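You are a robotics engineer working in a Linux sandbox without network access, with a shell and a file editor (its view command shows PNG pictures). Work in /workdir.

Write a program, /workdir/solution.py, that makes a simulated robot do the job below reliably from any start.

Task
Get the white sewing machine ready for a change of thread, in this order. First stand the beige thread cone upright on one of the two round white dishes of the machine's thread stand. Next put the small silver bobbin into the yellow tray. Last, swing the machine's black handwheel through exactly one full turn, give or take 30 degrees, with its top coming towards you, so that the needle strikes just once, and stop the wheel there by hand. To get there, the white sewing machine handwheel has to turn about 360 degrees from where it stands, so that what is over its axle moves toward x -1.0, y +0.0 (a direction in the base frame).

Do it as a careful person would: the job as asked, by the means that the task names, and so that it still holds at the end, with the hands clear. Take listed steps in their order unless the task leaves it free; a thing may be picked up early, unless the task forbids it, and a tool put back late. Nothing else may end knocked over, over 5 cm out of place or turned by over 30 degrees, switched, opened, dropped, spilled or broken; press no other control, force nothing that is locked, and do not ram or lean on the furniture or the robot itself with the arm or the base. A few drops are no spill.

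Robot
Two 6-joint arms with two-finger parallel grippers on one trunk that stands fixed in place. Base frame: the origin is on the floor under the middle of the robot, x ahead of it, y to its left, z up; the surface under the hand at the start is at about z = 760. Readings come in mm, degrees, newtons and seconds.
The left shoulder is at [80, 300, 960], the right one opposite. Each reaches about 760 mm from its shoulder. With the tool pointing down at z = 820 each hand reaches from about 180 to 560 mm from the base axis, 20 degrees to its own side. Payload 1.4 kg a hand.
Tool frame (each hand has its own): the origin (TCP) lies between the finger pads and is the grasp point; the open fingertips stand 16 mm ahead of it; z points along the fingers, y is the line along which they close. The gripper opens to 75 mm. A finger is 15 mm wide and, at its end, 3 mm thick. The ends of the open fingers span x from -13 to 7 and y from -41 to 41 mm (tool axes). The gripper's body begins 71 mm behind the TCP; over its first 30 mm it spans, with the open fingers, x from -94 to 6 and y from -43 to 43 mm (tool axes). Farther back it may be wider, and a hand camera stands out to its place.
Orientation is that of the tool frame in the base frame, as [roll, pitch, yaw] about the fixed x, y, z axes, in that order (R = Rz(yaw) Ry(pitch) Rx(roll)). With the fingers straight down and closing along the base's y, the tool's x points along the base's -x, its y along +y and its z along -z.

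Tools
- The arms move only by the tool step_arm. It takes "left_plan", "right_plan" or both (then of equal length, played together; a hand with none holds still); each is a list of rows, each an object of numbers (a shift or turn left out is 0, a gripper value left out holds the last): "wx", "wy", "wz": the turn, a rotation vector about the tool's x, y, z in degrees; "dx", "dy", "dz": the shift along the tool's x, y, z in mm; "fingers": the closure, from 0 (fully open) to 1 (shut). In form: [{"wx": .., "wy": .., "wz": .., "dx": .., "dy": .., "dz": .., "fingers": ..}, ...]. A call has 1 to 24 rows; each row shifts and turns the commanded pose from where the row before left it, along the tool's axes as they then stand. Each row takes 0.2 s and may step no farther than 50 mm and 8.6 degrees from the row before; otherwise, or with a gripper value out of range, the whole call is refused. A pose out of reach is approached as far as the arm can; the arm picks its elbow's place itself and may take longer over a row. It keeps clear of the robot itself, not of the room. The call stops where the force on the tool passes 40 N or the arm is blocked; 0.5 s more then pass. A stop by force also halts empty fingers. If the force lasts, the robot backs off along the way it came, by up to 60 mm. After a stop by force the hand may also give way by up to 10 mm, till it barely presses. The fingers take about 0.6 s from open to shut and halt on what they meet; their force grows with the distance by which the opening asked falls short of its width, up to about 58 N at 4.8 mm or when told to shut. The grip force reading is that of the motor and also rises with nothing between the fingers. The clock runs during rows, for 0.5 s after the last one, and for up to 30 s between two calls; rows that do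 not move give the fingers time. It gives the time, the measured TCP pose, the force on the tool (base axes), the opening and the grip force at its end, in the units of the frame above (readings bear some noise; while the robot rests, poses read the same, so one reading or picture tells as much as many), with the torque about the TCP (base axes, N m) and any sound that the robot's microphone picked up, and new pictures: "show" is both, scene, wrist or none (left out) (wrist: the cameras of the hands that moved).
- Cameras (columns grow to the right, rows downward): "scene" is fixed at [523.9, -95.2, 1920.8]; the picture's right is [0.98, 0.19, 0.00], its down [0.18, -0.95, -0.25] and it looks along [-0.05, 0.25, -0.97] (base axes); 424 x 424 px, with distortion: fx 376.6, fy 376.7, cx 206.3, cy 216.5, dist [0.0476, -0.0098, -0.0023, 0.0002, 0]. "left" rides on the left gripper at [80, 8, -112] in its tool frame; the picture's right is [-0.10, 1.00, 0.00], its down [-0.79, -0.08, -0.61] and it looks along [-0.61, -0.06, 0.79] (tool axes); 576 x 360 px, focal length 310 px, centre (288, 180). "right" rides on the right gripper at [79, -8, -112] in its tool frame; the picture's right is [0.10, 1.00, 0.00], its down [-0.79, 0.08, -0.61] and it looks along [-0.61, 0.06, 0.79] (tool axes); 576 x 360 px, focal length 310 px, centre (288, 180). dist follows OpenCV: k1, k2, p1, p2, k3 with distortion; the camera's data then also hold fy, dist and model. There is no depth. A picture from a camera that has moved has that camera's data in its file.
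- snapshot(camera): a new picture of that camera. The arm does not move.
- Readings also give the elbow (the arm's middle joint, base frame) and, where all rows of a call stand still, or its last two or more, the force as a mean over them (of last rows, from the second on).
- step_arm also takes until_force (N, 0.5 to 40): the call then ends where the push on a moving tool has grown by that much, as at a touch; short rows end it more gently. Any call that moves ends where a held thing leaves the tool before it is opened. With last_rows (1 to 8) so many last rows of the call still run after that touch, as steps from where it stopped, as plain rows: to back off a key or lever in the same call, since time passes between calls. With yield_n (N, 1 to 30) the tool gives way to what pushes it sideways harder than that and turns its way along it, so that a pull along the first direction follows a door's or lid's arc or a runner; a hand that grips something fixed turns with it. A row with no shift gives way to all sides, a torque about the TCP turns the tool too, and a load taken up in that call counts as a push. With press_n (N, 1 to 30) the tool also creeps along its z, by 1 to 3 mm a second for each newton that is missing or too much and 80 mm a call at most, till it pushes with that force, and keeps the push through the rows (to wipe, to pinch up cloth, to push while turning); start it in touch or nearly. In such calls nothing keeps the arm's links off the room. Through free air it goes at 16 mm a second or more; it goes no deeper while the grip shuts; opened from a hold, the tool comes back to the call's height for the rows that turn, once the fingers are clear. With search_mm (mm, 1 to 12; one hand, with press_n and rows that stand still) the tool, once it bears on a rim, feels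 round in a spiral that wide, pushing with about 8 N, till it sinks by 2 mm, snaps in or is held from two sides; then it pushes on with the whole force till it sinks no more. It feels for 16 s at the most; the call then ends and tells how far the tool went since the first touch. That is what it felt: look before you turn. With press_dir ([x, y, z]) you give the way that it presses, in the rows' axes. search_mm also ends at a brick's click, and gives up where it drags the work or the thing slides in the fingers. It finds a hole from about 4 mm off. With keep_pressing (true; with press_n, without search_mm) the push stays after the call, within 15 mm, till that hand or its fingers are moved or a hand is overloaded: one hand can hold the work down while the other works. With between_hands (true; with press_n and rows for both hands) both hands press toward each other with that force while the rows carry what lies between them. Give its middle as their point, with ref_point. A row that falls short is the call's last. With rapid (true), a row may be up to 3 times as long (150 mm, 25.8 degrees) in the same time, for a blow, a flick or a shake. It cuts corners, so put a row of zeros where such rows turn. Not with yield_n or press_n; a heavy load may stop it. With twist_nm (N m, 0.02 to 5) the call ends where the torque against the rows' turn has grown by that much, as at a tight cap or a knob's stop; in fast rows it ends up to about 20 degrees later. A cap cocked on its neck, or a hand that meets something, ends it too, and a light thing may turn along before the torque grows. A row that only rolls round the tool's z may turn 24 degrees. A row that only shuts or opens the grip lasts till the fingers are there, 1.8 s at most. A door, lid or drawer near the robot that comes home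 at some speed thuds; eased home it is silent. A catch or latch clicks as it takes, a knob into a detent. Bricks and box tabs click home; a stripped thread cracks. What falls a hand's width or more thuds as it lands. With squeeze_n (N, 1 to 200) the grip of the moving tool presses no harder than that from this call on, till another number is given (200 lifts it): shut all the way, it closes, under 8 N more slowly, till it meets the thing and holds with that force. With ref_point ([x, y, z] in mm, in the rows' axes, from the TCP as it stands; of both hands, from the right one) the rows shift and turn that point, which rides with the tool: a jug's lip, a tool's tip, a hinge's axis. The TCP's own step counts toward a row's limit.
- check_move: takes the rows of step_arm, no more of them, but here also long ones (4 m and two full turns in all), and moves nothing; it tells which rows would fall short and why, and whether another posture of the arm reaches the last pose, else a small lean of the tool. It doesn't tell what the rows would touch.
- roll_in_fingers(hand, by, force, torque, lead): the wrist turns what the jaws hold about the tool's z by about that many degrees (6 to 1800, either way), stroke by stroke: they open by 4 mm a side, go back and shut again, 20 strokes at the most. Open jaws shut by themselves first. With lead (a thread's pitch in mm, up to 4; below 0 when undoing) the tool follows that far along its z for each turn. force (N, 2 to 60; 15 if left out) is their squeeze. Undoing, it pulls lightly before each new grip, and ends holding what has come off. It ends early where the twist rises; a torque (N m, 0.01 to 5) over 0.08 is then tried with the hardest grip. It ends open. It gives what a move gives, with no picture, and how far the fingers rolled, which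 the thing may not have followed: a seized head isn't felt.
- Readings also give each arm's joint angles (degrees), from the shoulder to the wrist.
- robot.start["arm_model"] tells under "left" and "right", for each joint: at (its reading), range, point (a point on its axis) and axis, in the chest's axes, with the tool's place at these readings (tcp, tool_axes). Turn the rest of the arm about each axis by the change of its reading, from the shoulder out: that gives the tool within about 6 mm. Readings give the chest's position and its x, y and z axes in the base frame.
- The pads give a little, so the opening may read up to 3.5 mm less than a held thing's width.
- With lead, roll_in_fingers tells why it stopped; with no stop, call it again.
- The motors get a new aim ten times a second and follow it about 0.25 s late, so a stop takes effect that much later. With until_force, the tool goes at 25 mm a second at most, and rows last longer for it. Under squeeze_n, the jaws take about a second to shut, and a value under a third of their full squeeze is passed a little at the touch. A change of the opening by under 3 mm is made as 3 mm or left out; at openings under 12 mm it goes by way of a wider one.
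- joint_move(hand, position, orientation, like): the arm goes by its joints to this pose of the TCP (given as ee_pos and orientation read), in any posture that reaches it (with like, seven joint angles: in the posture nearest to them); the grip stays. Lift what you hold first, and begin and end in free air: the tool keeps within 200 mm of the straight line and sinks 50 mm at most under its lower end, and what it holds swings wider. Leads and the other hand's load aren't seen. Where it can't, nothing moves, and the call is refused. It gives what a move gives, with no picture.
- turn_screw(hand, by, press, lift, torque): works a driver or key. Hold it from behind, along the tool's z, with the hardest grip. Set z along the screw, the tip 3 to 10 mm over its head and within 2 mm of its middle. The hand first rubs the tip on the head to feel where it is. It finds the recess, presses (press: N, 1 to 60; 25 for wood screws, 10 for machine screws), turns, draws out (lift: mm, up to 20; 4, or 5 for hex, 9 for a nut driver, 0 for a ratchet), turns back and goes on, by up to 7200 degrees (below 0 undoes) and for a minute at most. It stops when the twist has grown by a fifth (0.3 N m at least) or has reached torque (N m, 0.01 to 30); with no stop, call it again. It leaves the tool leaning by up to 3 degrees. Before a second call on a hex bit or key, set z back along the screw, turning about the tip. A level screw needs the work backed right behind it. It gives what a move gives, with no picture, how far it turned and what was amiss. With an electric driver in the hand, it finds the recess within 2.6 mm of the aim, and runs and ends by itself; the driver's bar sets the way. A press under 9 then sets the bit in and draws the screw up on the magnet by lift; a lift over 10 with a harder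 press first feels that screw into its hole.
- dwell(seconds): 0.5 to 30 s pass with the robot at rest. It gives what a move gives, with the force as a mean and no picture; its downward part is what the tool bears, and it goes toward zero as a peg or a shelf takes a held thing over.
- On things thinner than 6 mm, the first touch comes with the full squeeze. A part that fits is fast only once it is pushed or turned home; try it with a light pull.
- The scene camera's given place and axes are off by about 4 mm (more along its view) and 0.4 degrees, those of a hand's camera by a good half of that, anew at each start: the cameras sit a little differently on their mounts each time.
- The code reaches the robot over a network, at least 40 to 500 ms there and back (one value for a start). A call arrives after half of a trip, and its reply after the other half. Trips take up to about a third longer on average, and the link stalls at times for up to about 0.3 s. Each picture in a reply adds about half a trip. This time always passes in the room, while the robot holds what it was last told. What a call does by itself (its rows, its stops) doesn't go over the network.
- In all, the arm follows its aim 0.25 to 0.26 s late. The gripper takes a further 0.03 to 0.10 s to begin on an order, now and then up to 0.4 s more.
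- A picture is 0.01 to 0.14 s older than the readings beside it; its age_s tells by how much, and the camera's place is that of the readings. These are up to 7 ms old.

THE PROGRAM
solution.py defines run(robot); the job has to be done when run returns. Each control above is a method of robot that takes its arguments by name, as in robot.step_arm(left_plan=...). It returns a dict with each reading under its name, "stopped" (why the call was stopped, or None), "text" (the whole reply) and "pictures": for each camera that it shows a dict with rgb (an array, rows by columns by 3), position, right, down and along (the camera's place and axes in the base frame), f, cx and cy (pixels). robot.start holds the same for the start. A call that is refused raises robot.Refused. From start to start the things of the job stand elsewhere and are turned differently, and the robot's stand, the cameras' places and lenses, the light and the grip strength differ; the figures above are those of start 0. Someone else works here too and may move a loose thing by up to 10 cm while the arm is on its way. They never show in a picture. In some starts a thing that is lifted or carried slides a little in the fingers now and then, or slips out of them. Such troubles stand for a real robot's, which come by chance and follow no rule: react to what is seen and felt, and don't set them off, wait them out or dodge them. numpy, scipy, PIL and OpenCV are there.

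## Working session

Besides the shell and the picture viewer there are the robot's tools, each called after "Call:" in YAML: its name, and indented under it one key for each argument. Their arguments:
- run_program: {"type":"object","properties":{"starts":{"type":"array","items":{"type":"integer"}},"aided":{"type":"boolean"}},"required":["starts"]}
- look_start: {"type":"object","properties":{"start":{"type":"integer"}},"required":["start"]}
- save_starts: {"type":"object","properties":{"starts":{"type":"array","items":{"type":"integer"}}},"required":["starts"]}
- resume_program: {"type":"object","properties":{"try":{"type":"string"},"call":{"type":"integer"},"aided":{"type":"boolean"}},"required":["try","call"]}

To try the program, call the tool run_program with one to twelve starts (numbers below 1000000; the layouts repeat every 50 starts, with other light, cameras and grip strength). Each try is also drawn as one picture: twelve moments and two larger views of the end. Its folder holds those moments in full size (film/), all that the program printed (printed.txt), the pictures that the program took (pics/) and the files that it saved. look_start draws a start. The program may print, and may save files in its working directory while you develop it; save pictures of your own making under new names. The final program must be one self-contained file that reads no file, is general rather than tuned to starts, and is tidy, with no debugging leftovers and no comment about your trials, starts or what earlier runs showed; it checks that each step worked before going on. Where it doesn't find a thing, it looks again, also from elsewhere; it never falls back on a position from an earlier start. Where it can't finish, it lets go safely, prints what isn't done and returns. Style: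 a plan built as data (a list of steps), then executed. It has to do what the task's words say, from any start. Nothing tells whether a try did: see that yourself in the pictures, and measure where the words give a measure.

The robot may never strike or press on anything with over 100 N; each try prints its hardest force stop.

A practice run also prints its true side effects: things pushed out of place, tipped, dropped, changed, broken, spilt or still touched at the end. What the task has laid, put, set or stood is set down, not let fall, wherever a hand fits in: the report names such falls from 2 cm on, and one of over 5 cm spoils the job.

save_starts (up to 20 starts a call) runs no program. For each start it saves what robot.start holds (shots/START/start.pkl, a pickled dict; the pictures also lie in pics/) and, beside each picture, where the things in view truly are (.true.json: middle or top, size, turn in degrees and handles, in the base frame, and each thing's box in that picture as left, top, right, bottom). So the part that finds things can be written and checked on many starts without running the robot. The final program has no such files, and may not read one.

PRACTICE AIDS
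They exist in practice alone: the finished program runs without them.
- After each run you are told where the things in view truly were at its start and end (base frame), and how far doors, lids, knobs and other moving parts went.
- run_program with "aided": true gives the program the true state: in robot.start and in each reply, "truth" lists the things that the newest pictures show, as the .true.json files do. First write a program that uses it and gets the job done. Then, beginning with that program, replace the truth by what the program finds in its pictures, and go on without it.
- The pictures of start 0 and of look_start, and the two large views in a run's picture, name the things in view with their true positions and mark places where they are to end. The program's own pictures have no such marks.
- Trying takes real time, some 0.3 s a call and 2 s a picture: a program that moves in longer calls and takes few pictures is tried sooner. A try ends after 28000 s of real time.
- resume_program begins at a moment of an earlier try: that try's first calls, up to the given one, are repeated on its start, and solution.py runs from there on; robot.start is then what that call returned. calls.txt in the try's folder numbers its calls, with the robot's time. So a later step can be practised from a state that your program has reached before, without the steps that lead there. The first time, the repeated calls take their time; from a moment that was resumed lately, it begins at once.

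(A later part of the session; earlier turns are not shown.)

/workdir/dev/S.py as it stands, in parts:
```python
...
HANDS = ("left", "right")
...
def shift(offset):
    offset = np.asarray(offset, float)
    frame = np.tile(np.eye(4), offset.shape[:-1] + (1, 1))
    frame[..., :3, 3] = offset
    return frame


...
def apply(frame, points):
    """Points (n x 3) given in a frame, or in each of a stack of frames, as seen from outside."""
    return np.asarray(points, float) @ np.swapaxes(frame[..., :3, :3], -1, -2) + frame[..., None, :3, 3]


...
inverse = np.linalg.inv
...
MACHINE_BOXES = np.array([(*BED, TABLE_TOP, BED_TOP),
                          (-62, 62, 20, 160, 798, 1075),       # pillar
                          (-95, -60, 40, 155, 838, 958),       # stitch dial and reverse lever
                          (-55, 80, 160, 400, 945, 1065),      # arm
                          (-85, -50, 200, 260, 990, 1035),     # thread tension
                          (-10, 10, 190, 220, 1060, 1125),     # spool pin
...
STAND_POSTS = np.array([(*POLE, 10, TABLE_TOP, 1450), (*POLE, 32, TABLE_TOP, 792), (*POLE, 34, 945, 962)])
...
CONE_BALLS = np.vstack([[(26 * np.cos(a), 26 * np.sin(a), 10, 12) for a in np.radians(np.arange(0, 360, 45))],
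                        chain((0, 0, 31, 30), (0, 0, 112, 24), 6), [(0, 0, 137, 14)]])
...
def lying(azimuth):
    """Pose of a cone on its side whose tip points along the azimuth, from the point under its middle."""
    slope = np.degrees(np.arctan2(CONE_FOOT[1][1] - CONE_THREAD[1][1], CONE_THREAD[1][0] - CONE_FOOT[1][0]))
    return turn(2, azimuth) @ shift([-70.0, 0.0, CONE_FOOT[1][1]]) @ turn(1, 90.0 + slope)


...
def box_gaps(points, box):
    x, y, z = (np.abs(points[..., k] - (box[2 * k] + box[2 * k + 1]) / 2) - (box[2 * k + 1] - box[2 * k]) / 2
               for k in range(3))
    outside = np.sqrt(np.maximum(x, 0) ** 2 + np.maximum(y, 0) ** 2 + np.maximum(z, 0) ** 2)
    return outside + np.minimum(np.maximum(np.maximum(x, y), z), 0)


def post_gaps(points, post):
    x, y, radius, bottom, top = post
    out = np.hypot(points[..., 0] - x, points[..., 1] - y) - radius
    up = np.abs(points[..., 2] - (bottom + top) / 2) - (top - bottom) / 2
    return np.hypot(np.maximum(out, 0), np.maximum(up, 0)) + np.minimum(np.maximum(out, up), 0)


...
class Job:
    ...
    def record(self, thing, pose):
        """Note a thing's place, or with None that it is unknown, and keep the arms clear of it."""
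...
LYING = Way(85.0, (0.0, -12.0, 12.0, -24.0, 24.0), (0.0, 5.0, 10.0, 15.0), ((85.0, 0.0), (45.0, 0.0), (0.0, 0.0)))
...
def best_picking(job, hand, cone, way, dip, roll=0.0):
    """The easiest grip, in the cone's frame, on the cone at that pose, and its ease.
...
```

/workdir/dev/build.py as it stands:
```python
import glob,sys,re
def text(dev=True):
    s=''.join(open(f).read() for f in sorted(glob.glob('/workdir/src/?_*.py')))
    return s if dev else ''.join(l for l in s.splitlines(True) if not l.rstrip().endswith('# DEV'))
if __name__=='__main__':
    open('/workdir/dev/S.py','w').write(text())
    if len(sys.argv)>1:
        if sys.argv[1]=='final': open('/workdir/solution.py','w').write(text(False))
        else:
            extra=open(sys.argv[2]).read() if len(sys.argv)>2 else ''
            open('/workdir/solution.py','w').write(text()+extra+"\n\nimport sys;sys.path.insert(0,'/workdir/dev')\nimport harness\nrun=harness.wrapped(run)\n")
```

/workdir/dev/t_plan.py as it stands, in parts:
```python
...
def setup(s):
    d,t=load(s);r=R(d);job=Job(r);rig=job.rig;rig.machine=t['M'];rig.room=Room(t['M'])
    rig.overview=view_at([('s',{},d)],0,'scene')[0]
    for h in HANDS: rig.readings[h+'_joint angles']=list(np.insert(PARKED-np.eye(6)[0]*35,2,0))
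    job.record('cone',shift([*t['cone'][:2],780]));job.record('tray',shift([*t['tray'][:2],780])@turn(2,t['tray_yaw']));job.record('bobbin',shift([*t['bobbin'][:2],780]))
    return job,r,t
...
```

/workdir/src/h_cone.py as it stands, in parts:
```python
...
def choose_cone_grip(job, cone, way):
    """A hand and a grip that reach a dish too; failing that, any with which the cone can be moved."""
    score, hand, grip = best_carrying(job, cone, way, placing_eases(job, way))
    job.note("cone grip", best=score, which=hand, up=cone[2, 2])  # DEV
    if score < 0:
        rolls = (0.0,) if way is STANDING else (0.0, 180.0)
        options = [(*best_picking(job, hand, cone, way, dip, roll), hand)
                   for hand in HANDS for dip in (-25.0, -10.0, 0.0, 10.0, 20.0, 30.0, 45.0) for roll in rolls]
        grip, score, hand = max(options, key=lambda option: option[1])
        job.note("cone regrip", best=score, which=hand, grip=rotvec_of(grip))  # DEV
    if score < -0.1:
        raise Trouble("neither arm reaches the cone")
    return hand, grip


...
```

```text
truly, at the start (base frame, mm): thread cone middle [455.0, 7.0, 853.0], turned -163.0 degrees; white sewing machine thread stand top [715.0, -70.0, 966.0], turned -90.0 degrees; bobbin middle [299.0, -60.0, 785.0], turned 170.0 degrees; finished tray top [281.0, 226.0, 783.0], turned 114.0 degrees; white sewing machine handwheel middle [485.0, 101.0, 1005.0], turned to -0.0 degrees (shut 0.0, open 360.0); thread cone middle [330.0, -320.0, 845.0], turned 177.0 degrees; oil can middle [450.0, -450.0, 853.0], turned 130.0 degrees; seam tape roll middle [500.0, -330.0, 766.0], turned 90.0 degrees; parts tray middle [281.0, 226.0, 789.0], turned 114.0 degrees; white sewing machine bobbin cover middle [485.0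, 403.0, 799.0], slid to 0.0 (shut 0.0, open 70.0); white sewing machine reverse lever middle [407.0, 198.0, 855.0], turned to 0.0 degrees (shut 0.0, open 30.0); white sewing machine stitch dial middle [415.0, 185.0, 930.0], turned to 90.0 degrees (shut 0.0, open 180.0); white sewing machine foot lifter middle [446.0, 565.0, 912.0], turned to -0.0 degrees (shut 0.0, open 60.0); thread cone middle [650.0, -350.0, 833.0], turned 27.0 degrees; thread cone middle [630.0, -470.0, 833.0], turned -179.0 degrees; cross screwdriver middle [670.0, -265.0, 772.0], turned -180.0 degrees
truly, at the end (base frame, mm): thread cone middle [384.0, 49.0, 862.0], turned -167.0 degrees; white sewing machine thread stand top [715.0, -70.0, 966.0], turned -90.0 degrees; bobbin middle [299.0, -60.0, 785.0], turned 170.0 degrees; finished tray top [281.0, 226.0, 783.0], turned 114.0 degrees; white sewing machine handwheel middle [485.0, 101.0, 1005.0], turned to -0.0 degrees (shut 0.0, open 360.0); thread cone middle [330.0, -320.0, 845.0], turned 177.0 degrees; white sewing machine foot lifter middle [446.0, 565.0, 912.0], turned to -0.0 degrees (shut 0.0, open 60.0); oil can middle [450.0, -450.0, 853.0], turned 130.0 degrees; white sewing machine stitch dial middle [415.0, 185.0, 930.0], turned to 90.0 degrees (shut 0.0, open 180.0); parts tray middle [281.0, 226.0, 789.0], turned 114.0 degrees; white sewing machine reverse lever middle [407.0, 198.0, 855.0], turned to 0.0 degrees (shut 0.0, open 30.0); white sewing machine bobbin cover middle [485.0, 403.0, 799.0], slid to 0.0 (shut 0.0, open 70.0); seam tape roll middle [500.0, -330.0, 766.0], turned 90.0 degrees; notepad middle [370.0, -590.0, 764.0], turned 100.0 degrees; thread cone middle [650.0, -350.0, 833.0], turned 27.0 degrees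; thread cone middle [630.0, -470.0, 833.0], turned -179.0 degrees
truly, parts that move: white sewing machine handwheel turns from 0 (shut) to 360 (open) degrees: -0 at the start, -0 to -0 on the way, -0 at the end; white sewing machine bobbin cover slides from 0 (shut) to 70 (open) mm: 0 at the start, 0 to 0 on the way, 0 at the end; white sewing machine reverse lever turns from 0 (shut) to 30 (open) degrees: 0 at the start, 0 to 0 on the way, 0 at the end; white sewing machine stitch dial turns from 0 (shut) to 180 (open) degrees: 90 at the start, 90 to 90 on the way, 90 at the end; white sewing machine foot lifter turns from 0 (shut) to 60 (open) degrees: -0 at the start, -0 to -0 on the way, -0 at the end; white sewing machine presser foot slides from 0 (shut) to 18 (open) mm: -0 at the start, -0 to -0 on the way, -0 at the end
FAULT tip axis 33
stand the cone on a dish: FAULT cone
pick up the thread cone: the cone is not where it seemed to be
pick up the thread cone: the cone is not where it seemed to be
pick up the thread cone: the cone is not where it seemed to be
pick up the thread cone: the cone is not where it seemed to be
pick up the thread cone: the cone is not where it seemed to be
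pick up the thread cone: the cone is not where it seemed to be
pick up the thread cone: the cone is not where it seemed to be
pick up the thread cone: the cone is not where it seemed to be
pick up the thread cone: the cone is not where it seemed to be
Not done: pick up the thread cone; stand the cone on a dish

start 316: the program ran to its end; ended at 139 s after 91 calls; force stops 0; side effects: cone tipped; cone was dropped, not set down; picture: runs/049_start316/film.png
truly, at the start (base frame, mm): thread cone middle [542.0, 197.0, 853.0], turned -10.0 degrees; white sewing machine thread stand top [765.0, 180.0, 966.0], turned -90.0 degrees; bobbin middle [290.0, 135.0, 785.0], turned 68.0 degrees; finished tray top [330.0, 467.0, 783.0], turned 109.0 degrees; white sewing machine handwheel middle [535.0, 351.0, 1005.0], turned to -0.0 degrees (shut 0.0, open 360.0); notepad middle [420.0, -340.0, 764.0], turned 100.0 degrees; white sewing machine stitch dial middle [465.0, 435.0, 930.0], turned to 90.0 degrees (shut 0.0, open 180.0); white sewing machine reverse lever middle [457.0, 448.0, 855.0], turned to 0.0 degrees (shut 0.0, open 30.0); oil can middle [500.0, -200.0, 853.0], turned 130.0 degrees; parts tray middle [330.0, 467.0, 789.0], turned 109.0 degrees; thread cone middle [380.0, -70.0, 845.0], turned 177.0 degrees; seam tape roll middle [550.0, -80.0, 766.0], turned 90.0 degrees; thread cone middle [680.0, -220.0, 833.0], turned -179.0 degrees; thread cone middle [700.0, -100.0, 833.0], turned 27.0 degrees; cardboard core middle [560.0, -580.0, 660.0], turned 90.0 degrees; needle box middle [820.0, -290.0, 855.0], turned 104.0 degrees
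truly, at the end (base frame, mm): thread cone middle [634.0, -6.0, 787.0], turned -70.0 degrees; white sewing machine thread stand top [765.0, 180.0, 966.0], turned -90.0 degrees; bobbin middle [290.0, 135.0, 785.0], turned 68.0 degrees; finished tray top [330.0, 467.0, 783.0], turned 109.0 degrees; white sewing machine handwheel middle [535.0, 351.0, 1005.0], turned to -0.0 degrees (shut 0.0, open 360.0); white sewing machine stitch dial middle [465.0, 435.0, 930.0], turned to 90.0 degrees (shut 0.0, open 180.0); parts tray middle [330.0, 467.0, 789.0], turned 109.0 degrees; white sewing machine reverse lever middle [457.0, 448.0, 855.0], turned to 0.0 degrees (shut 0.0, open 30.0); notepad middle [420.0, -340.0, 764.0], turned 100.0 degrees; oil can middle [500.0, -200.0, 853.0], turned 130.0 degrees; thread cone middle [380.0, -70.0, 845.0], turned 177.0 degrees
truly, parts that move: white sewing machine handwheel turns from 0 (shut) to 360 (open) degrees: -0 at the start, -0 to -0 on the way, -0 at the end; white sewing machine stitch dial turns from 0 (shut) to 180 (open) degrees: 90 at the start, 90 to 90 on the way, 90 at the end; white sewing machine reverse lever turns from 0 (shut) to 30 (open) degrees: 0 at the start, 0 to 0 on the way, 0 at the end; white sewing machine bobbin cover slides from 0 (shut) to 70 (open) mm: 0 at the start, 0 to 0 on the way, 0 at the end; white sewing machine table power switch turns from 0 (shut) to 90 (open) degrees: 0 at the start, 0 to 0 on the way, 0 at the end; white sewing machine foot lifter turns from 0 (shut) to 60 (open) degrees: -0 at the start, -0 to -0 on the way, -0 at the end; white sewing machine presser foot slides from 0 (shut) to 18 (open) mm: -0 at the start, -0 to -0 on the way, -0 at the end
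FAULT tip axis 197
stand the cone on a dish: FAULT cone
pick up the thread cone: neither arm reaches the cone
pick up the thread cone: neither arm reaches the cone
pick up the thread cone: neither arm reaches the cone
pick up the thread cone: neither arm reaches the cone
pick up the thread cone: neither arm reaches the cone
pick up the thread cone: neither arm reaches the cone
pick up the thread cone: neither arm reaches the cone
pick up the thread cone: neither arm reaches the cone
pick up the thread cone: neither arm reaches the cone
Not done: pick up the thread cone; stand the cone on a dish

start 322: the program ran to its end; ended at 112 s after 72 calls; force stops 0; side effects: cone tipped; cone was dropped, not set down; thread cone was let fall 11 cm into its place; picture: runs/049_start322/film.png
truly, at the start (base frame, mm): thread cone middle [562.0, 156.0, 853.0], turned 107.0 degrees; white sewing machine thread stand top [765.0, 180.0, 966.0], turned -90.0 degrees; bobbin middle [377.0, 136.0, 785.0], turned 162.0 degrees; finished tray top [330.0, 457.0, 783.0], turned -83.0 degrees; white sewing machine handwheel middle [535.0, 351.0, 1005.0], turned to -0.0 degrees (shut 0.0, open 360.0); notepad middle [420.0, -340.0, 764.0], turned 100.0 degrees; oil can middle [500.0, -200.0, 853.0], turned 130.0 degrees; white sewing machine reverse lever middle [457.0, 448.0, 855.0], turned to 0.0 degrees (shut 0.0, open 30.0); parts tray middle [330.0, 457.0, 789.0], turned -83.0 degrees; thread cone middle [380.0, -70.0, 845.0], turned 177.0 degrees; seam tape roll middle [550.0, -80.0, 766.0], turned 90.0 degrees; thread cone middle [680.0, -220.0, 833.0], turned -179.0 degrees; tape measure middle [700.0, -390.0, 793.0], turned 120.0 degrees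; thread cone middle [700.0, -100.0, 833.0], turned 27.0 degrees; white sewing machine bobbin cover middle [535.0, 653.0, 799.0], slid to 0.0 (shut 0.0, open 70.0); cardboard core middle [560.0, -580.0, 660.0], turned 90.0 degrees
truly, at the end (base frame, mm): thread cone middle [580.0, 88.0, 807.0], turned 60.0 degrees; white sewing machine thread stand top [765.0, 180.0, 966.0], turned -90.0 degrees; bobbin middle [377.0, 136.0, 785.0], turned 162.0 degrees; finished tray top [330.0, 457.0, 783.0], turned -83.0 degrees; white sewing machine handwheel middle [535.0, 351.0, 1005.0], turned to -0.0 degrees (shut 0.0, open 360.0); parts tray middle [330.0, 457.0, 789.0], turned -83.0 degrees; notepad middle [420.0, -340.0, 764.0], turned 100.0 degrees; oil can middle [500.0, -200.0, 853.0], turned 130.0 degrees; thread cone middle [380.0, -70.0, 845.0], turned 177.0 degrees
truly, parts that move: white sewing machine handwheel turns from 0 (shut) to 360 (open) degrees: -0 at the start, -0 to -0 on the way, -0 at the end; white sewing machine reverse lever turns from 0 (shut) to 30 (open) degrees: 0 at the start, 0 to 0 on the way, 0 at the end; white sewing machine bobbin cover slides from 0 (shut) to 70 (open) mm: 0 at the start, 0 to 0 on the way, 0 at the end
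FAULT tip axis 113
stand the cone on a dish: FAULT cone
pick up the thread cone: neither arm reaches the cone
pick up the thread cone: neither arm reaches the cone
pick up the thread cone: neither arm reaches the cone
pick up the thread cone: neither arm reaches the cone
pick up the thread cone: neither arm reaches the cone
pick up the thread cone: neither arm reaches the cone
pick up the thread cone: neither arm reaches the cone
pick up the thread cone: neither arm reaches the cone
pick up the thread cone: neither arm reaches the cone
Not done: pick up the thread cone; stand the cone on a dish

start 327: the program ran to its end; ended at 127 s after 71 calls; force stops 0; side effects: cone tipped; cone was dropped, not set down; thread cone was let fall 10 cm into its place; picture: runs/049_start327/film.png
truly, at the start (base frame, mm): thread cone middle [602.0, -213.0, 853.0], turned 93.0 degrees; white sewing machine thread stand top [765.0, -220.0, 966.0], turned -90.0 degrees; bobbin middle [447.0, -170.0, 785.0], turned 178.0 degrees; finished tray top [340.0, -20.0, 783.0], turned 90.0 degrees; white sewing machine handwheel middle [535.0, -49.0, 1005.0], turned to -0.0 degrees (shut 0.0, open 360.0); thread cone middle [380.0, -470.0, 845.0], turned 177.0 degrees; white sewing machine foot lifter middle [496.0, 415.0, 912.0], turned to -0.0 degrees (shut 0.0, open 60.0); white sewing machine bobbin cover middle [535.0, 253.0, 799.0], slid to 0.0 (shut 0.0, open 70.0); white sewing machine presser foot middle [543.0, 360.0, 831.0], slid to -0.0 (shut 0.0, open 18.0); seam tape roll middle [550.0, -480.0, 766.0], turned 90.0 degrees; white sewing machine table power switch middle [275.0, -130.0, 685.0], turned to 0.0 degrees (shut 0.0, open 90.0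); white sewing machine reverse lever middle [457.0, 48.0, 855.0], turned to 0.0 degrees (shut 0.0, open 30.0); parts tray middle [340.0, -20.0, 789.0], turned 90.0 degrees; oil can middle [500.0, -600.0, 853.0], turned 130.0 degrees; white sewing machine stitch dial middle [465.0, 35.0, 930.0], turned to 90.0 degrees (shut 0.0, open 180.0); thread cone middle [700.0, -500.0, 833.0], turned 27.0 degrees
truly, at the end (base frame, mm): thread cone middle [625.0, -194.0, 807.0], turned 139.0 degrees; white sewing machine thread stand top [765.0, -220.0, 966.0], turned -90.0 degrees; bobbin middle [447.0, -170.0, 785.0], turned 178.0 degrees; finished tray top [340.0, -20.0, 783.0], turned 90.0 degrees; white sewing machine handwheel middle [535.0, -49.0, 1005.0], turned to -0.0 degrees (shut 0.0, open 360.0); thread cone middle [380.0, -470.0, 845.0], turned 177.0 degrees; white sewing machine foot lifter middle [496.0, 415.0, 912.0], turned to -0.0 degrees (shut 0.0, open 60.0); white sewing machine presser foot middle [543.0, 360.0, 831.0], slid to -0.0 (shut 0.0, open 18.0); white sewing machine bobbin cover middle [535.0, 253.0, 799.0], slid to 0.0 (shut 0.0, open 70.0); white sewing machine stitch dial middle [465.0, 35.0, 930.0], turned to 90.0 degrees (shut 0.0, open 180.0); oil can middle [500.0, -600.0, 853.0], turned 130.0 degrees; white sewing machine reverse lever middle [457.0, 48.0, 855.0], turned to 0.0 degrees (shut 0.0, open 30.0); seam tape roll middle [550.0, -480.0, 766.0], turned 90.0 degrees; parts tray middle [340.0, -20.0, 789.0], turned 90.0 degrees
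truly, parts that move: white sewing machine handwheel turns from 0 (shut) to 360 (open) degrees: -0 at the start, -0 to -0 on the way, -0 at the end; white sewing machine foot lifter turns from 0 (shut) to 60 (open) degrees: -0 at the start, -0 to -0 on the way, -0 at the end; white sewing machine bobbin cover slides from 0 (shut) to 70 (open) mm: 0 at the start, 0 to 0 on the way, 0 at the end; white sewing machine presser foot slides from 0 (shut) to 18 (open) mm: -0 at the start, -0 to -0 on the way, -0 at the end; white sewing machine table power switch turns from 0 (shut) to 90 (open) degrees: 0 at the start, 0 to 0 on the way, 0 at the end; white sewing machine reverse lever turns from 0 (shut) to 30 (open) degrees: 0 at the start, 0 to 0 on the way, 0 at the end; white sewing machine stitch dial turns from 0 (shut) to 180 (open) degrees: 90 at the start, 90 to 90 on the way, 90 at the end
FAULT tip axis 146
stand the cone on a dish: FAULT cone
pick up the thread cone: neither arm reaches the cone
pick up the thread cone: neither arm reaches the cone
pick up the thread cone: neither arm reaches the cone
pick up the thread cone: neither arm reaches the cone
pick up the thread cone: neither arm reaches the cone
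pick up the thread cone: neither arm reaches the cone
pick up the thread cone: neither arm reaches the cone
pick up the thread cone: neither arm reaches the cone
pick up the thread cone: neither arm reaches the cone
Not done: pick up the thread cone; stand the cone on a dish

start 333: the program ran to its end; ended at 253 s after 157 calls; force stops 0; side effects: none; picture: runs/049_start333/film.png
truly, at the start (base frame, mm): thread cone middle [561.0, -31.0, 853.0], turned -68.0 degrees; white sewing machine thread stand top [765.0, -120.0, 966.0], turned -90.0 degrees; bobbin middle [399.0, -155.0, 785.0], turned 33.0 degrees; finished tray top [338.0, 19.0, 783.0], turned 160.0 degrees; white sewing machine handwheel middle [535.0, 51.0, 1005.0], turned to -0.0 degrees (shut 0.0, open 360.0); seam tape roll middle [550.0, -380.0, 766.0], turned 90.0 degrees; thread cone middle [380.0, -370.0, 845.0], turned 177.0 degrees; oil can middle [500.0, -500.0, 853.0], turned 130.0 degrees; white sewing machine reverse lever middle [457.0, 148.0, 855.0], turned to 0.0 degrees (shut 0.0, open 30.0); thread cone middle [700.0, -400.0, 833.0], turned 27.0 degrees; white sewing machine stitch dial middle [465.0, 135.0, 930.0], turned to 90.0 degrees (shut 0.0, open 180.0); cross screwdriver middle [720.0, -315.0, 772.0], turned -180.0 degrees; white sewing machine foot lifter middle [496.0, 515.0, 912.0], turned to -0.0 degrees (shut 0.0, open 60.0); thread cone middle [680.0, -520.0, 833.0], turned -179.0 degrees; parts tray middle [338.0, 19.0, 789.0], turned 160.0 degrees; notepad middle [420.0, -640.0, 764.0], turned 100.0 degrees
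truly, at the end (base frame, mm): thread cone middle [766.0, -204.0, 1039.0], turned -90.0 degrees; white sewing machine thread stand top [765.0, -120.0, 966.0], turned -90.0 degrees; bobbin middle [399.0, -155.0, 785.0], turned 33.0 degrees; finished tray top [338.0, 19.0, 783.0], turned 160.0 degrees; white sewing machine handwheel middle [535.0, 51.0, 1005.0], turned to -0.0 degrees (shut 0.0, open 360.0); thread cone middle [380.0, -370.0, 845.0], turned 177.0 degrees; oil can middle [500.0, -500.0, 853.0], turned 130.0 degrees; white sewing machine foot lifter middle [496.0, 515.0, 912.0], turned to -0.0 degrees (shut 0.0, open 60.0); seam tape roll middle [550.0, -380.0, 766.0], turned 90.0 degrees; notepad middle [420.0, -640.0, 764.0], turned 100.0 degrees; parts tray middle [338.0, 19.0, 789.0], turned 160.0 degrees
truly, parts that move: white sewing machine handwheel turns from 0 (shut) to 360 (open) degrees: -0 at the start, -0 to -0 on the way, -0 at the end; white sewing machine reverse lever turns from 0 (shut) to 30 (open) degrees: 0 at the start, 0 to 0 on the way, 0 at the end; white sewing machine stitch dial turns from 0 (shut) to 180 (open) degrees: 90 at the start, 90 to 90 on the way, 90 at the end; white sewing machine foot lifter turns from 0 (shut) to 60 (open) degrees: -0 at the start, -0 to -0 on the way, -0 at the end; white sewing machine table power switch turns from 0 (shut) to 90 (open) degrees: 0 at the start, 0 to 0 on the way, 0 at the end; white sewing machine bobbin cover slides from 0 (shut) to 70 (open) mm: 0 at the start, 0 to 0 on the way, 0 at the end; white sewing machine presser foot slides from 0 (shut) to 18 (open) mm: -0 at the start, -0 to -0 on the way, -0 at the end
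pick up the thread cone: the cone has slid to the edge of the fingers
FAULT tip axis 222
stand the cone on a dish: stopped in row 24 (right hand): the held thing left the tool; the commanded pose is now the measured one
stand the cone on a dish: stopped in row 8 (right hand): the held thing left the tool; the commanded pose is now the measured one
stand the cone on a dish: stopped in row 7 (right hand): the held thing left the tool; the commanded pose is now the measured one
Done.

start 338: the program ran to its end; ended at 117 s after 75 calls; force stops 0; side effects: none; picture: runs/049_start338/film.png
truly, at the start (base frame, mm): thread cone middle [654.0, -227.0, 853.0], turned -39.0 degrees; white sewing machine thread stand top [739.0, -343.0, 966.0], turned -135.0 degrees; bobbin middle [549.0, -125.0, 785.0], turned -59.0 degrees; finished tray top [519.0, 6.0, 783.0], turned 44.0 degrees; white sewing machine handwheel middle [697.0, -60.0, 1005.0], turned to -0.0 degrees (shut 0.0, open 360.0); thread cone middle [290.0, -247.0, 845.0], turned 132.0 degrees; seam tape roll middle [403.0, -375.0, 766.0], turned 45.0 degrees; oil can middle [283.0, -425.0, 853.0], turned 85.0 degrees; thread cone middle [495.0, -495.0, 833.0], turned -18.0 degrees; cross screwdriver middle [569.0, -449.0, 772.0], turned 135.0 degrees; thread cone middle [396.0, -566.0, 833.0], turned 136.0 degrees; white sewing machine table power switch middle [456.0, 67.0, 685.0], turned to 0.0 degrees (shut 0.0, open 90.0); parts tray middle [519.0, 6.0, 789.0], turned 44.0 degrees; notepad middle [127.0, -467.0, 764.0], turned 55.0 degrees; thread cone middle [615.0, -615.0, 845.0], turned 172.0 degrees; white sewing machine reverse lever middle [711.0, 64.0, 855.0],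 turned to 0.0 degrees (shut 0.0, open 30.0)
truly, at the end (base frame, mm): thread cone middle [682.0, -398.0, 1039.0], turned -105.0 degrees; white sewing machine thread stand top [739.0, -343.0, 966.0], turned -135.0 degrees; bobbin middle [549.0, -125.0, 785.0], turned -59.0 degrees; finished tray top [519.0, 6.0, 783.0], turned 44.0 degrees; white sewing machine handwheel middle [697.0, -60.0, 1005.0], turned to -0.0 degrees (shut 0.0, open 360.0); thread cone middle [290.0, -247.0, 845.0], turned 132.0 degrees; oil can middle [283.0, -425.0, 853.0], turned 85.0 degrees; seam tape roll middle [403.0, -375.0, 766.0], turned 45.0 degrees; notepad middle [127.0, -467.0, 764.0], turned 55.0 degrees; thread cone middle [396.0, -566.0, 833.0], turned 136.0 degrees; thread cone middle [495.0, -495.0, 833.0], turned -18.0 degrees; cross screwdriver middle [569.0, -449.0, 772.0], turned 135.0 degrees; tape measure middle [290.0, -700.0, 793.0], turned 75.0 degrees
truly, parts that move: white sewing machine handwheel turns from 0 (shut) to 360 (open) degrees: -0 at the start, -0 to -0 on the way, -0 at the end; white sewing machine table power switch turns from 0 (shut) to 90 (open) degrees: 0 at the start, 0 to 0 on the way, 0 at the end; white sewing machine reverse lever turns from 0 (shut) to 30 (open) degrees: 0 at the start, 0 to 0 on the way, 0 at the end; white sewing machine stitch dial turns from 0 (shut) to 180 (open) degrees: 90 at the start, 90 to 90 on the way, 90 at the end
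FAULT tip axis 4
stand the cone on a dish: FAULT cone
Done.

start 341: the program ran to its end; ended at 149 s after 74 calls; force stops 0; side effects: none; picture: runs/049_start341/film.png
truly, at the start (base frame, mm): thread cone middle [552.0, 174.0, 853.0], turned -117.0 degrees; white sewing machine thread stand top [765.0, 80.0, 966.0], turned -90.0 degrees; bobbin middle [326.0, 7.0, 785.0], turned 143.0 degrees; finished tray top [377.0, 186.0, 783.0], turned 12.0 degrees; white sewing machine handwheel middle [535.0, 251.0, 1005.0], turned to -0.0 degrees (shut 0.0, open 360.0); oil can middle [500.0, -300.0, 853.0], turned 130.0 degrees; thread cone middle [380.0, -170.0, 845.0], turned 177.0 degrees; white sewing machine reverse lever middle [457.0, 348.0, 855.0], turned to 0.0 degrees (shut 0.0, open 30.0); parts tray middle [377.0, 186.0, 789.0], turned 12.0 degrees; white sewing machine stitch dial middle [465.0, 335.0, 930.0], turned to 90.0 degrees (shut 0.0, open 180.0); notepad middle [420.0, -440.0, 764.0], turned 100.0 degrees; seam tape roll middle [550.0, -180.0, 766.0], turned 90.0 degrees; white sewing machine table power switch middle [275.0, 170.0, 685.0], turned to 0.0 degrees (shut 0.0, open 90.0); thread cone middle [680.0, -320.0, 833.0], turned -179.0 degrees; thread cone middle [700.0, -200.0, 833.0], turned 27.0 degrees; white sewing machine bobbin cover middle [535.0, 553.0, 799.0], slid to 0.0 (shut 0.0, open 70.0)
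truly, at the end (base frame, mm): thread cone middle [758.0, -9.0, 1039.0], turned -176.0 degrees; white sewing machine thread stand top [765.0, 80.0, 966.0], turned -90.0 degrees; bobbin middle [326.0, 7.0, 785.0], turned 143.0 degrees; finished tray top [377.0, 186.0, 783.0], turned 12.0 degrees; white sewing machine handwheel middle [535.0, 251.0, 1005.0], turned to -0.0 degrees (shut 0.0, open 360.0); white sewing machine stitch dial middle [465.0, 335.0, 930.0], turned to 90.0 degrees (shut 0.0, open 180.0); thread cone middle [380.0, -170.0, 845.0], turned 177.0 degrees; white sewing machine reverse lever middle [457.0, 348.0, 855.0], turned to 0.0 degrees (shut 0.0, open 30.0); oil can middle [500.0, -300.0, 853.0], turned 130.0 degrees; notepad middle [420.0, -440.0, 764.0], turned 100.0 degrees; parts tray middle [377.0, 186.0, 789.0], turned 12.0 degrees; white sewing machine foot lifter middle [496.0, 715.0, 912.0], turned to -0.0 degrees (shut 0.0, open 60.0); seam tape roll middle [550.0, -180.0, 766.0], turned 90.0 degrees
truly, parts that move: white sewing machine handwheel turns from 0 (shut) to 360 (open) degrees: -0 at the start, -0 to -0 on the way, -0 at the end; white sewing machine reverse lever turns from 0 (shut) to 30 (open) degrees: 0 at the start, 0 to 0 on the way, 0 at the end; white sewing machine stitch dial turns from 0 (shut) to 180 (open) degrees: 90 at the start, 90 to 90 on the way, 90 at the end; white sewing machine table power switch turns from 0 (shut) to 90 (open) degrees: 0 at the start, 0 to 0 on the way, 0 at the end; white sewing machine bobbin cover slides from 0 (shut) to 70 (open) mm: 0 at the start, 0 to 0 on the way, 0 at the end; white sewing machine foot lifter turns from 0 (shut) to 60 (open) degrees: -0 at the start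, -0 to -0 on the way, -0 at the end
FAULT tip axis 42
stand the cone on a dish: FAULT cone
Done.

start 345: the program ran to its end; ended at 140 s after 79 calls; force stops 0; side effects: none; picture: runs/049_start345/film.png
truly, at the start (base frame, mm): thread cone middle [721.0, -180.0, 853.0], turned -177.0 degrees; white sewing machine thread stand top [739.0, -343.0, 966.0], turned -135.0 degrees; bobbin middle [494.0, -43.0, 785.0], turned 41.0 degrees; finished tray top [653.0, 175.0, 783.0], turned 64.0 degrees; white sewing machine handwheel middle [697.0, -60.0, 1005.0], turned to -0.0 degrees (shut 0.0, open 360.0); thread cone middle [290.0, -247.0, 845.0], turned 132.0 degrees; seam tape roll middle [403.0, -375.0, 766.0], turned 45.0 degrees; oil can middle [283.0, -425.0, 853.0], turned 85.0 degrees; thread cone middle [495.0, -495.0, 833.0], turned -18.0 degrees; cross screwdriver middle [569.0, -449.0, 772.0], turned 135.0 degrees; thread cone middle [396.0, -566.0, 833.0], turned 136.0 degrees; parts tray middle [653.0, 175.0, 789.0], turned 64.0 degrees; white sewing machine table power switch middle [456.0, 67.0, 685.0], turned to 0.0 degrees (shut 0.0, open 90.0); notepad middle [127.0, -467.0, 764.0], turned 55.0 degrees; thread cone middle [615.0, -615.0, 845.0], turned 172.0 degrees; white sewing machine reverse lever middle [711.0, 64.0, 855.0], turned to 0.0 degrees (shut 0.0, open 30.0)
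truly, at the end (base frame, mm): thread cone middle [698.0, -407.0, 1039.0], turned 67.0 degrees; white sewing machine thread stand top [739.0, -343.0, 966.0], turned -135.0 degrees; bobbin middle [494.0, -43.0, 785.0], turned 41.0 degrees; finished tray top [653.0, 175.0, 783.0], turned 64.0 degrees; white sewing machine handwheel middle [697.0, -60.0, 1005.0], turned to -0.0 degrees (shut 0.0, open 360.0); thread cone middle [290.0, -247.0, 845.0], turned 132.0 degrees; oil can middle [283.0, -425.0, 853.0], turned 85.0 degrees; seam tape roll middle [403.0, -375.0, 766.0], turned 45.0 degrees; notepad middle [127.0, -467.0, 764.0], turned 55.0 degrees; thread cone middle [396.0, -566.0, 833.0], turned 136.0 degrees; thread cone middle [495.0, -495.0, 833.0], turned -18.0 degrees; cross screwdriver middle [569.0, -449.0, 772.0], turned 135.0 degrees; tape measure middle [290.0, -700.0, 793.0], turned 75.0 degrees
truly, parts that move: white sewing machine handwheel turns from 0 (shut) to 360 (open) degrees: -0 at the start, -0 to -0 on the way, -0 at the end; white sewing machine table power switch turns from 0 (shut) to 90 (open) degrees: 0 at the start, 0 to 0 on the way, 0 at the end; white sewing machine reverse lever turns from 0 (shut) to 30 (open) degrees: 0 at the start, 0 to 0 on the way, 0 at the end; white sewing machine stitch dial turns from 0 (shut) to 180 (open) degrees: 90 at the start, 90 to 90 on the way, 90 at the end
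FAULT tip axis 32
stand the cone on a dish: FAULT cone
Done.

start 349: the program ran to its end; ended at 105 s after 71 calls; force stops 0; side effects: cone tipped; cone was dropped, not set down; picture: runs/049_start349/film.png
truly, at the start (base frame, mm): thread cone middle [507.0, -545.0, 853.0], turned -69.0 degrees; white sewing machine thread stand top [380.0, -765.0, 966.0], turned -180.0 degrees; bobbin middle [413.0, -394.0, 785.0], turned -41.0 degrees; finished tray top [553.0, -350.0, 783.0], turned 1.0 degrees; white sewing machine handwheel middle [551.0, -535.0, 1005.0], turned to -0.0 degrees (shut 0.0, open 360.0); thread cone middle [100.0, -700.0, 833.0], turned -63.0 degrees; cross screwdriver middle [185.0, -720.0, 772.0], turned 90.0 degrees; seam tape roll middle [120.0, -550.0, 766.0], turned 0.0 degrees; thread cone middle [-20.0, -680.0, 833.0], turned 91.0 degrees; oil can middle [0.0, -500.0, 853.0], turned 40.0 degrees; thread cone middle [100.0, -870.0, 845.0], turned 127.0 degrees; thread cone middle [303.0, -390.0, 802.0], turned 90.0 degrees; needle box middle [-90.0, -820.0, 855.0], turned 14.0 degrees; tape measure middle [-190.0, -700.0, 793.0], turned 30.0 degrees; notepad middle [-140.0, -420.0, 764.0], turned 10.0 degrees; thread cone middle [210.0, -1060.0, 793.0], turned -150.0 degrees
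truly, at the end (base frame, mm): thread cone middle [483.0, -729.0, 807.0], turned 18.0 degrees; white sewing machine thread stand top [380.0, -765.0, 966.0], turned -180.0 degrees; bobbin middle [413.0, -394.0, 785.0], turned -41.0 degrees; finished tray top [553.0, -350.0, 783.0], turned 1.0 degrees; white sewing machine handwheel middle [551.0, -535.0, 1005.0], turned to -0.0 degrees (shut 0.0, open 360.0); oil can middle [0.0, -500.0, 853.0], turned 40.0 degrees; seam tape roll middle [120.0, -550.0, 766.0], turned 0.0 degrees; thread cone middle [100.0, -700.0, 833.0], turned -63.0 degrees; thread cone middle [-20.0, -680.0, 833.0], turned 91.0 degrees; thread cone middle [303.0, -390.0, 802.0], turned 90.0 degrees; notepad middle [-140.0, -420.0, 764.0], turned 10.0 degrees; cross screwdriver middle [185.0, -720.0, 772.0], turned 90.0 degrees; needle box middle [-90.0, -820.0, 855.0], turned 14.0 degrees; tape measure middle [-190.0, -700.0, 793.0], turned 30.0 degrees; thread cone middle [100.0, -870.0, 845.0], turned 127.0 degrees
truly, parts that move: white sewing machine handwheel turns from 0 (shut) to 360 (open) degrees: -0 at the start, -0 to -0 on the way, -0 at the end; white sewing machine stitch dial turns from 0 (shut) to 180 (open) degrees: 90 at the start, 90 to 90 on the way, 90 at the end; white sewing machine reverse lever turns from 0 (shut) to 30 (open) degrees: 0 at the start, 0 to 0 on the way, 0 at the end; white sewing machine table power switch turns from 0 (shut) to 90 (open) degrees: 0 at the start, 0 to 0 on the way, 0 at the end; white sewing machine bobbin cover slides from 0 (shut) to 70 (open) mm: 0 at the start, 0 to 0 on the way, 0 at the end
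FAULT tip axis 166
stand the cone on a dish: FAULT cone
pick up the thread cone: neither arm reaches the cone
pick up the thread cone: neither arm reaches the cone
pick up the thread cone: neither arm reaches the cone
pick up the thread cone: neither arm reaches the cone
pick up the thread cone: neither arm reaches the cone
pick up the thread cone: neither arm reaches the cone
pick up the thread cone: neither arm reaches the cone
pick up the thread cone: neither arm reaches the cone
pick up the thread cone: neither arm reaches the cone
Not done: pick up the thread cone; stand the cone on a dish
```

```bash
cd /workdir && python dev/build.py && cat > dev/t_lie2.py <<'EOF'
from t_plan import *
import S,sys
DIPS=(-55.,-40.,-25.0, -10.0, 0.0, 10.0, 20.0, 30.0, 45.0,60.)
def one(s):
    job,r,t=setup(s);out=[]
    for a in range(0,360,45):
        d=np.array([np.cos(np.radians(a)),np.sin(np.radians(a)),0])
        cone=shift(np.array([*t['cone'][:2],780])+45*d)@lying(np.array([a]))[0]
        pts=apply(inverse(t['M']),apply(cone,CONE_BALLS[:,:3]))
        if min((box_gaps(pts,b)-CONE_BALLS[:,3]).min() for b in MACHINE_BOXES)<0 or min((post_gaps(pts,b)-CONE_BALLS[:,3]).min() for b in STAND_POSTS)<0: continue
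        job.record('cone',cone)
        out.append([max(best_picking(job,h,cone,LYING,dip,roll)[1] for h in HANDS for roll in (0.,180.)) for dip in DIPS])
    return out
if __name__=='__main__':
    res=np.array(sum(Pool(2).map(one,range(50)),[]))
    for lo,hi in ((2,9),(1,9),(0,9),(2,10),(1,10)): print(DIPS[lo],DIPS[hi-1],(res[:,lo:hi].max(1)<-.1).sum(),len(res))
EOF
cd dev && time python t_lie2.py
```

```text
-25.0 45.0 74 342
-40.0 45.0 30 342
-55.0 45.0 12 342
-25.0 60.0 74 342
-40.0 60.0 30 342
real	0m9.430s
user	0m16.383s
sys	0m0.143s
```

View /workdir/runs/049_start312/film.png

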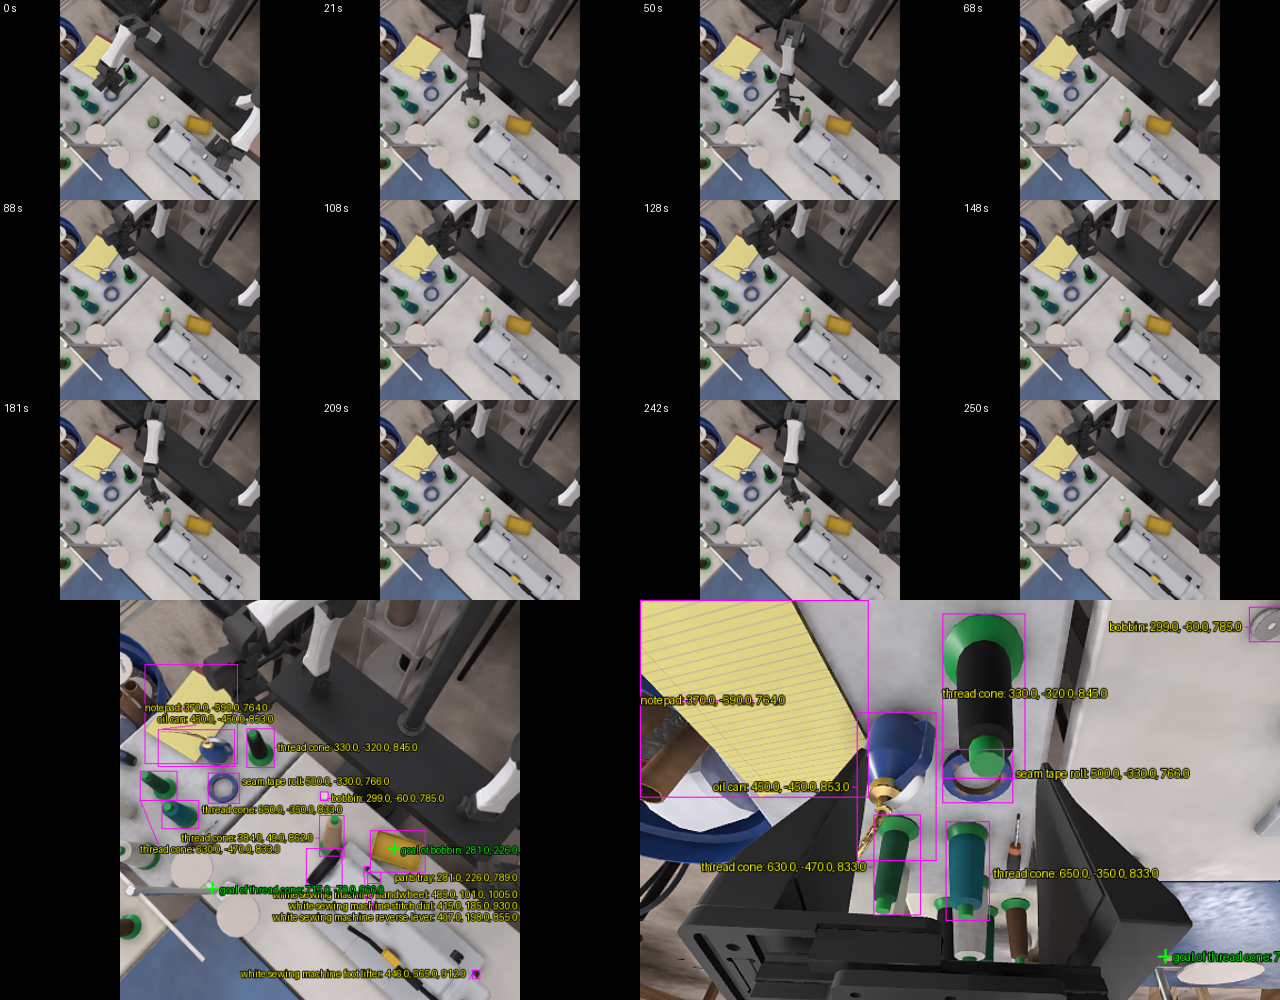

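```bash
cd /workdir && sed -i 's/for dip in (-25.0, -10.0, 0.0, 10.0, 20.0, 30.0, 45.0) for roll/for dip in (-40.0, -25.0, -10.0, 0.0, 10.0, 20.0, 30.0, 45.0) for roll/' src/h_cone.py && printf '\ndel PLAN[3:]\n' > dev/x_cone.py && python dev/build.py dev dev/x_cone.py && tail -n2 runs/049_start3{22,27,49}/calls.txt
```

```text
==> runs/049_start322/calls.txt <==
71 110.7 s snapshot
72 111.7 s snapshot

==> runs/049_start327/calls.txt <==
70 125.0 s snapshot
71 126.4 s snapshot

==> runs/049_start349/calls.txt <==
70 104.0 s snapshot
71 104.9 s snapshot
```

Call:
resume_program:
  try: "049_start327"
  call: 70

```text
start 327: the program ran to its end; ended at 515 s after 192 calls; force stops 0; side effects: cone tipped; cone was dropped, not set down; thread cone was let fall 10 cm into its place; picture: runs/050_start327/film.png
truly, at the start (base frame, mm): thread cone middle [602.0, -213.0, 853.0], turned 93.0 degrees; white sewing machine thread stand top [765.0, -220.0, 966.0], turned -90.0 degrees; bobbin middle [447.0, -170.0, 785.0], turned 178.0 degrees; finished tray top [340.0, -20.0, 783.0], turned 90.0 degrees; white sewing machine handwheel middle [535.0, -49.0, 1005.0], turned to -0.0 degrees (shut 0.0, open 360.0); thread cone middle [380.0, -470.0, 845.0], turned 177.0 degrees; white sewing machine foot lifter middle [496.0, 415.0, 912.0], turned to -0.0 degrees (shut 0.0, open 60.0); white sewing machine bobbin cover middle [535.0, 253.0, 799.0], slid to 0.0 (shut 0.0, open 70.0); white sewing machine presser foot middle [543.0, 360.0, 831.0], slid to -0.0 (shut 0.0, open 18.0); seam tape roll middle [550.0, -480.0, 766.0], turned 90.0 degrees; white sewing machine table power switch middle [275.0, -130.0, 685.0], turned to 0.0 degrees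 (shut 0.0, open 90.0); white sewing machine reverse lever middle [457.0, 48.0, 855.0], turned to 0.0 degrees (shut 0.0, open 30.0); parts tray middle [340.0, -20.0, 789.0], turned 90.0 degrees; oil can middle [500.0, -600.0, 853.0], turned 130.0 degrees; white sewing machine stitch dial middle [465.0, 35.0, 930.0], turned to 90.0 degrees (shut 0.0, open 180.0); thread cone middle [700.0, -500.0, 833.0], turned 27.0 degrees
truly, at the end (base frame, mm): thread cone middle [625.0, -194.0, 807.0], turned 139.0 degrees; white sewing machine thread stand top [765.0, -220.0, 966.0], turned -90.0 degrees; bobbin middle [447.0, -170.0, 785.0], turned 178.0 degrees; finished tray top [340.0, -20.0, 783.0], turned 90.0 degrees; white sewing machine handwheel middle [535.0, -49.0, 1005.0], turned to -0.0 degrees (shut 0.0, open 360.0); thread cone middle [380.0, -470.0, 845.0], turned 177.0 degrees; white sewing machine foot lifter middle [496.0, 415.0, 912.0], turned to -0.0 degrees (shut 0.0, open 60.0); white sewing machine presser foot middle [543.0, 360.0, 831.0], slid to -0.0 (shut 0.0, open 18.0); white sewing machine bobbin cover middle [535.0, 253.0, 799.0], slid to 0.0 (shut 0.0, open 70.0); oil can middle [500.0, -600.0, 853.0], turned 130.0 degrees; white sewing machine stitch dial middle [465.0, 35.0, 930.0], turned to 90.0 degrees (shut 0.0, open 180.0); white sewing machine reverse lever middle [457.0, 48.0, 855.0], turned to 0.0 degrees (shut 0.0, open 30.0); seam tape roll middle [550.0, -480.0, 766.0], turned 90.0 degrees; parts tray middle [340.0, -20.0, 789.0], turned 90.0 degrees
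truly, parts that move: white sewing machine handwheel turns from 0 (shut) to 360 (open) degrees: -0 at the start, -0 to -0 on the way, -0 at the end; white sewing machine foot lifter turns from 0 (shut) to 60 (open) degrees: -0 at the start, -0 to -0 on the way, -0 at the end; white sewing machine bobbin cover slides from 0 (shut) to 70 (open) mm: 0 at the start, 0 to 0 on the way, 0 at the end; white sewing machine presser foot slides from 0 (shut) to 18 (open) mm: -0 at the start, -0 to -0 on the way, -0 at the end; white sewing machine table power switch turns from 0 (shut) to 90 (open) degrees: 0 at the start, 0 to 0 on the way, 0 at the end; white sewing machine reverse lever turns from 0 (shut) to 30 (open) degrees: 0 at the start, 0 to 0 on the way, 0 at the end; white sewing machine stitch dial turns from 0 (shut) to 180 (open) degrees: 90 at the start, 90 to 90 on the way, 90 at the end
pick up the thread cone: the cone is not where it seemed to be
pick up the thread cone: the cone is not where it seemed to be
pick up the thread cone: the cone is not where it seemed to be
pick up the thread cone: the cone is not where it seemed to be
pick up the thread cone: the cone is not where it seemed to be
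pick up the thread cone: the cone is not where it seemed to be
pick up the thread cone: the cone is not where it seemed to be
pick up the thread cone: the cone is not where it seemed to be
pick up the thread cone: the cone is not where it seemed to be
pick up the thread cone: the cone is not where it seemed to be
Not done: pick up the thread cone; stand the cone on a dish
```

Call:
resume_program:
  try: "049_start322"
  call: 70

```text
start 322: the program ran to its end; ended at 450 s after 193 calls; force stops 0; side effects: cone tipped; cone was dropped, not set down; thread cone was let fall 11 cm into its place; picture: runs/051_start322/film.png
truly, at the start (base frame, mm): thread cone middle [562.0, 156.0, 853.0], turned 107.0 degrees; white sewing machine thread stand top [765.0, 180.0, 966.0], turned -90.0 degrees; bobbin middle [377.0, 136.0, 785.0], turned 162.0 degrees; finished tray top [330.0, 457.0, 783.0], turned -83.0 degrees; white sewing machine handwheel middle [535.0, 351.0, 1005.0], turned to -0.0 degrees (shut 0.0, open 360.0); notepad middle [420.0, -340.0, 764.0], turned 100.0 degrees; oil can middle [500.0, -200.0, 853.0], turned 130.0 degrees; white sewing machine reverse lever middle [457.0, 448.0, 855.0], turned to 0.0 degrees (shut 0.0, open 30.0); parts tray middle [330.0, 457.0, 789.0], turned -83.0 degrees; thread cone middle [380.0, -70.0, 845.0], turned 177.0 degrees; seam tape roll middle [550.0, -80.0, 766.0], turned 90.0 degrees; thread cone middle [680.0, -220.0, 833.0], turned -179.0 degrees; tape measure middle [700.0, -390.0, 793.0], turned 120.0 degrees; thread cone middle [700.0, -100.0, 833.0], turned 27.0 degrees; white sewing machine bobbin cover middle [535.0, 653.0, 799.0], slid to 0.0 (shut 0.0, open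 70.0); cardboard core middle [560.0, -580.0, 660.0], turned 90.0 degrees
truly, at the end (base frame, mm): thread cone middle [580.0, 88.0, 807.0], turned 60.0 degrees; white sewing machine thread stand top [765.0, 180.0, 966.0], turned -90.0 degrees; bobbin middle [377.0, 136.0, 785.0], turned 162.0 degrees; finished tray top [330.0, 457.0, 783.0], turned -83.0 degrees; white sewing machine handwheel middle [535.0, 351.0, 1005.0], turned to -0.0 degrees (shut 0.0, open 360.0); parts tray middle [330.0, 457.0, 789.0], turned -83.0 degrees; notepad middle [420.0, -340.0, 764.0], turned 100.0 degrees; oil can middle [500.0, -200.0, 853.0], turned 130.0 degrees; thread cone middle [380.0, -70.0, 845.0], turned 177.0 degrees
truly, parts that move: white sewing machine handwheel turns from 0 (shut) to 360 (open) degrees: -0 at the start, -0 to -0 on the way, -0 at the end; white sewing machine reverse lever turns from 0 (shut) to 30 (open) degrees: 0 at the start, 0 to 0 on the way, 0 at the end; white sewing machine bobbin cover slides from 0 (shut) to 70 (open) mm: 0 at the start, 0 to 0 on the way, 0 at the end
pick up the thread cone: the cone is not where it seemed to be
pick up the thread cone: the cone is not where it seemed to be
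pick up the thread cone: the cone is not where it seemed to be
pick up the thread cone: the cone is not where it seemed to be
pick up the thread cone: the cone is not where it seemed to be
pick up the thread cone: the cone is not where it seemed to be
pick up the thread cone: the cone is not where it seemed to be
pick up the thread cone: the cone is not where it seemed to be
pick up the thread cone: the cone is not where it seemed to be
pick up the thread cone: the cone is not where it seemed to be
Not done: pick up the thread cone; stand the cone on a dish
```

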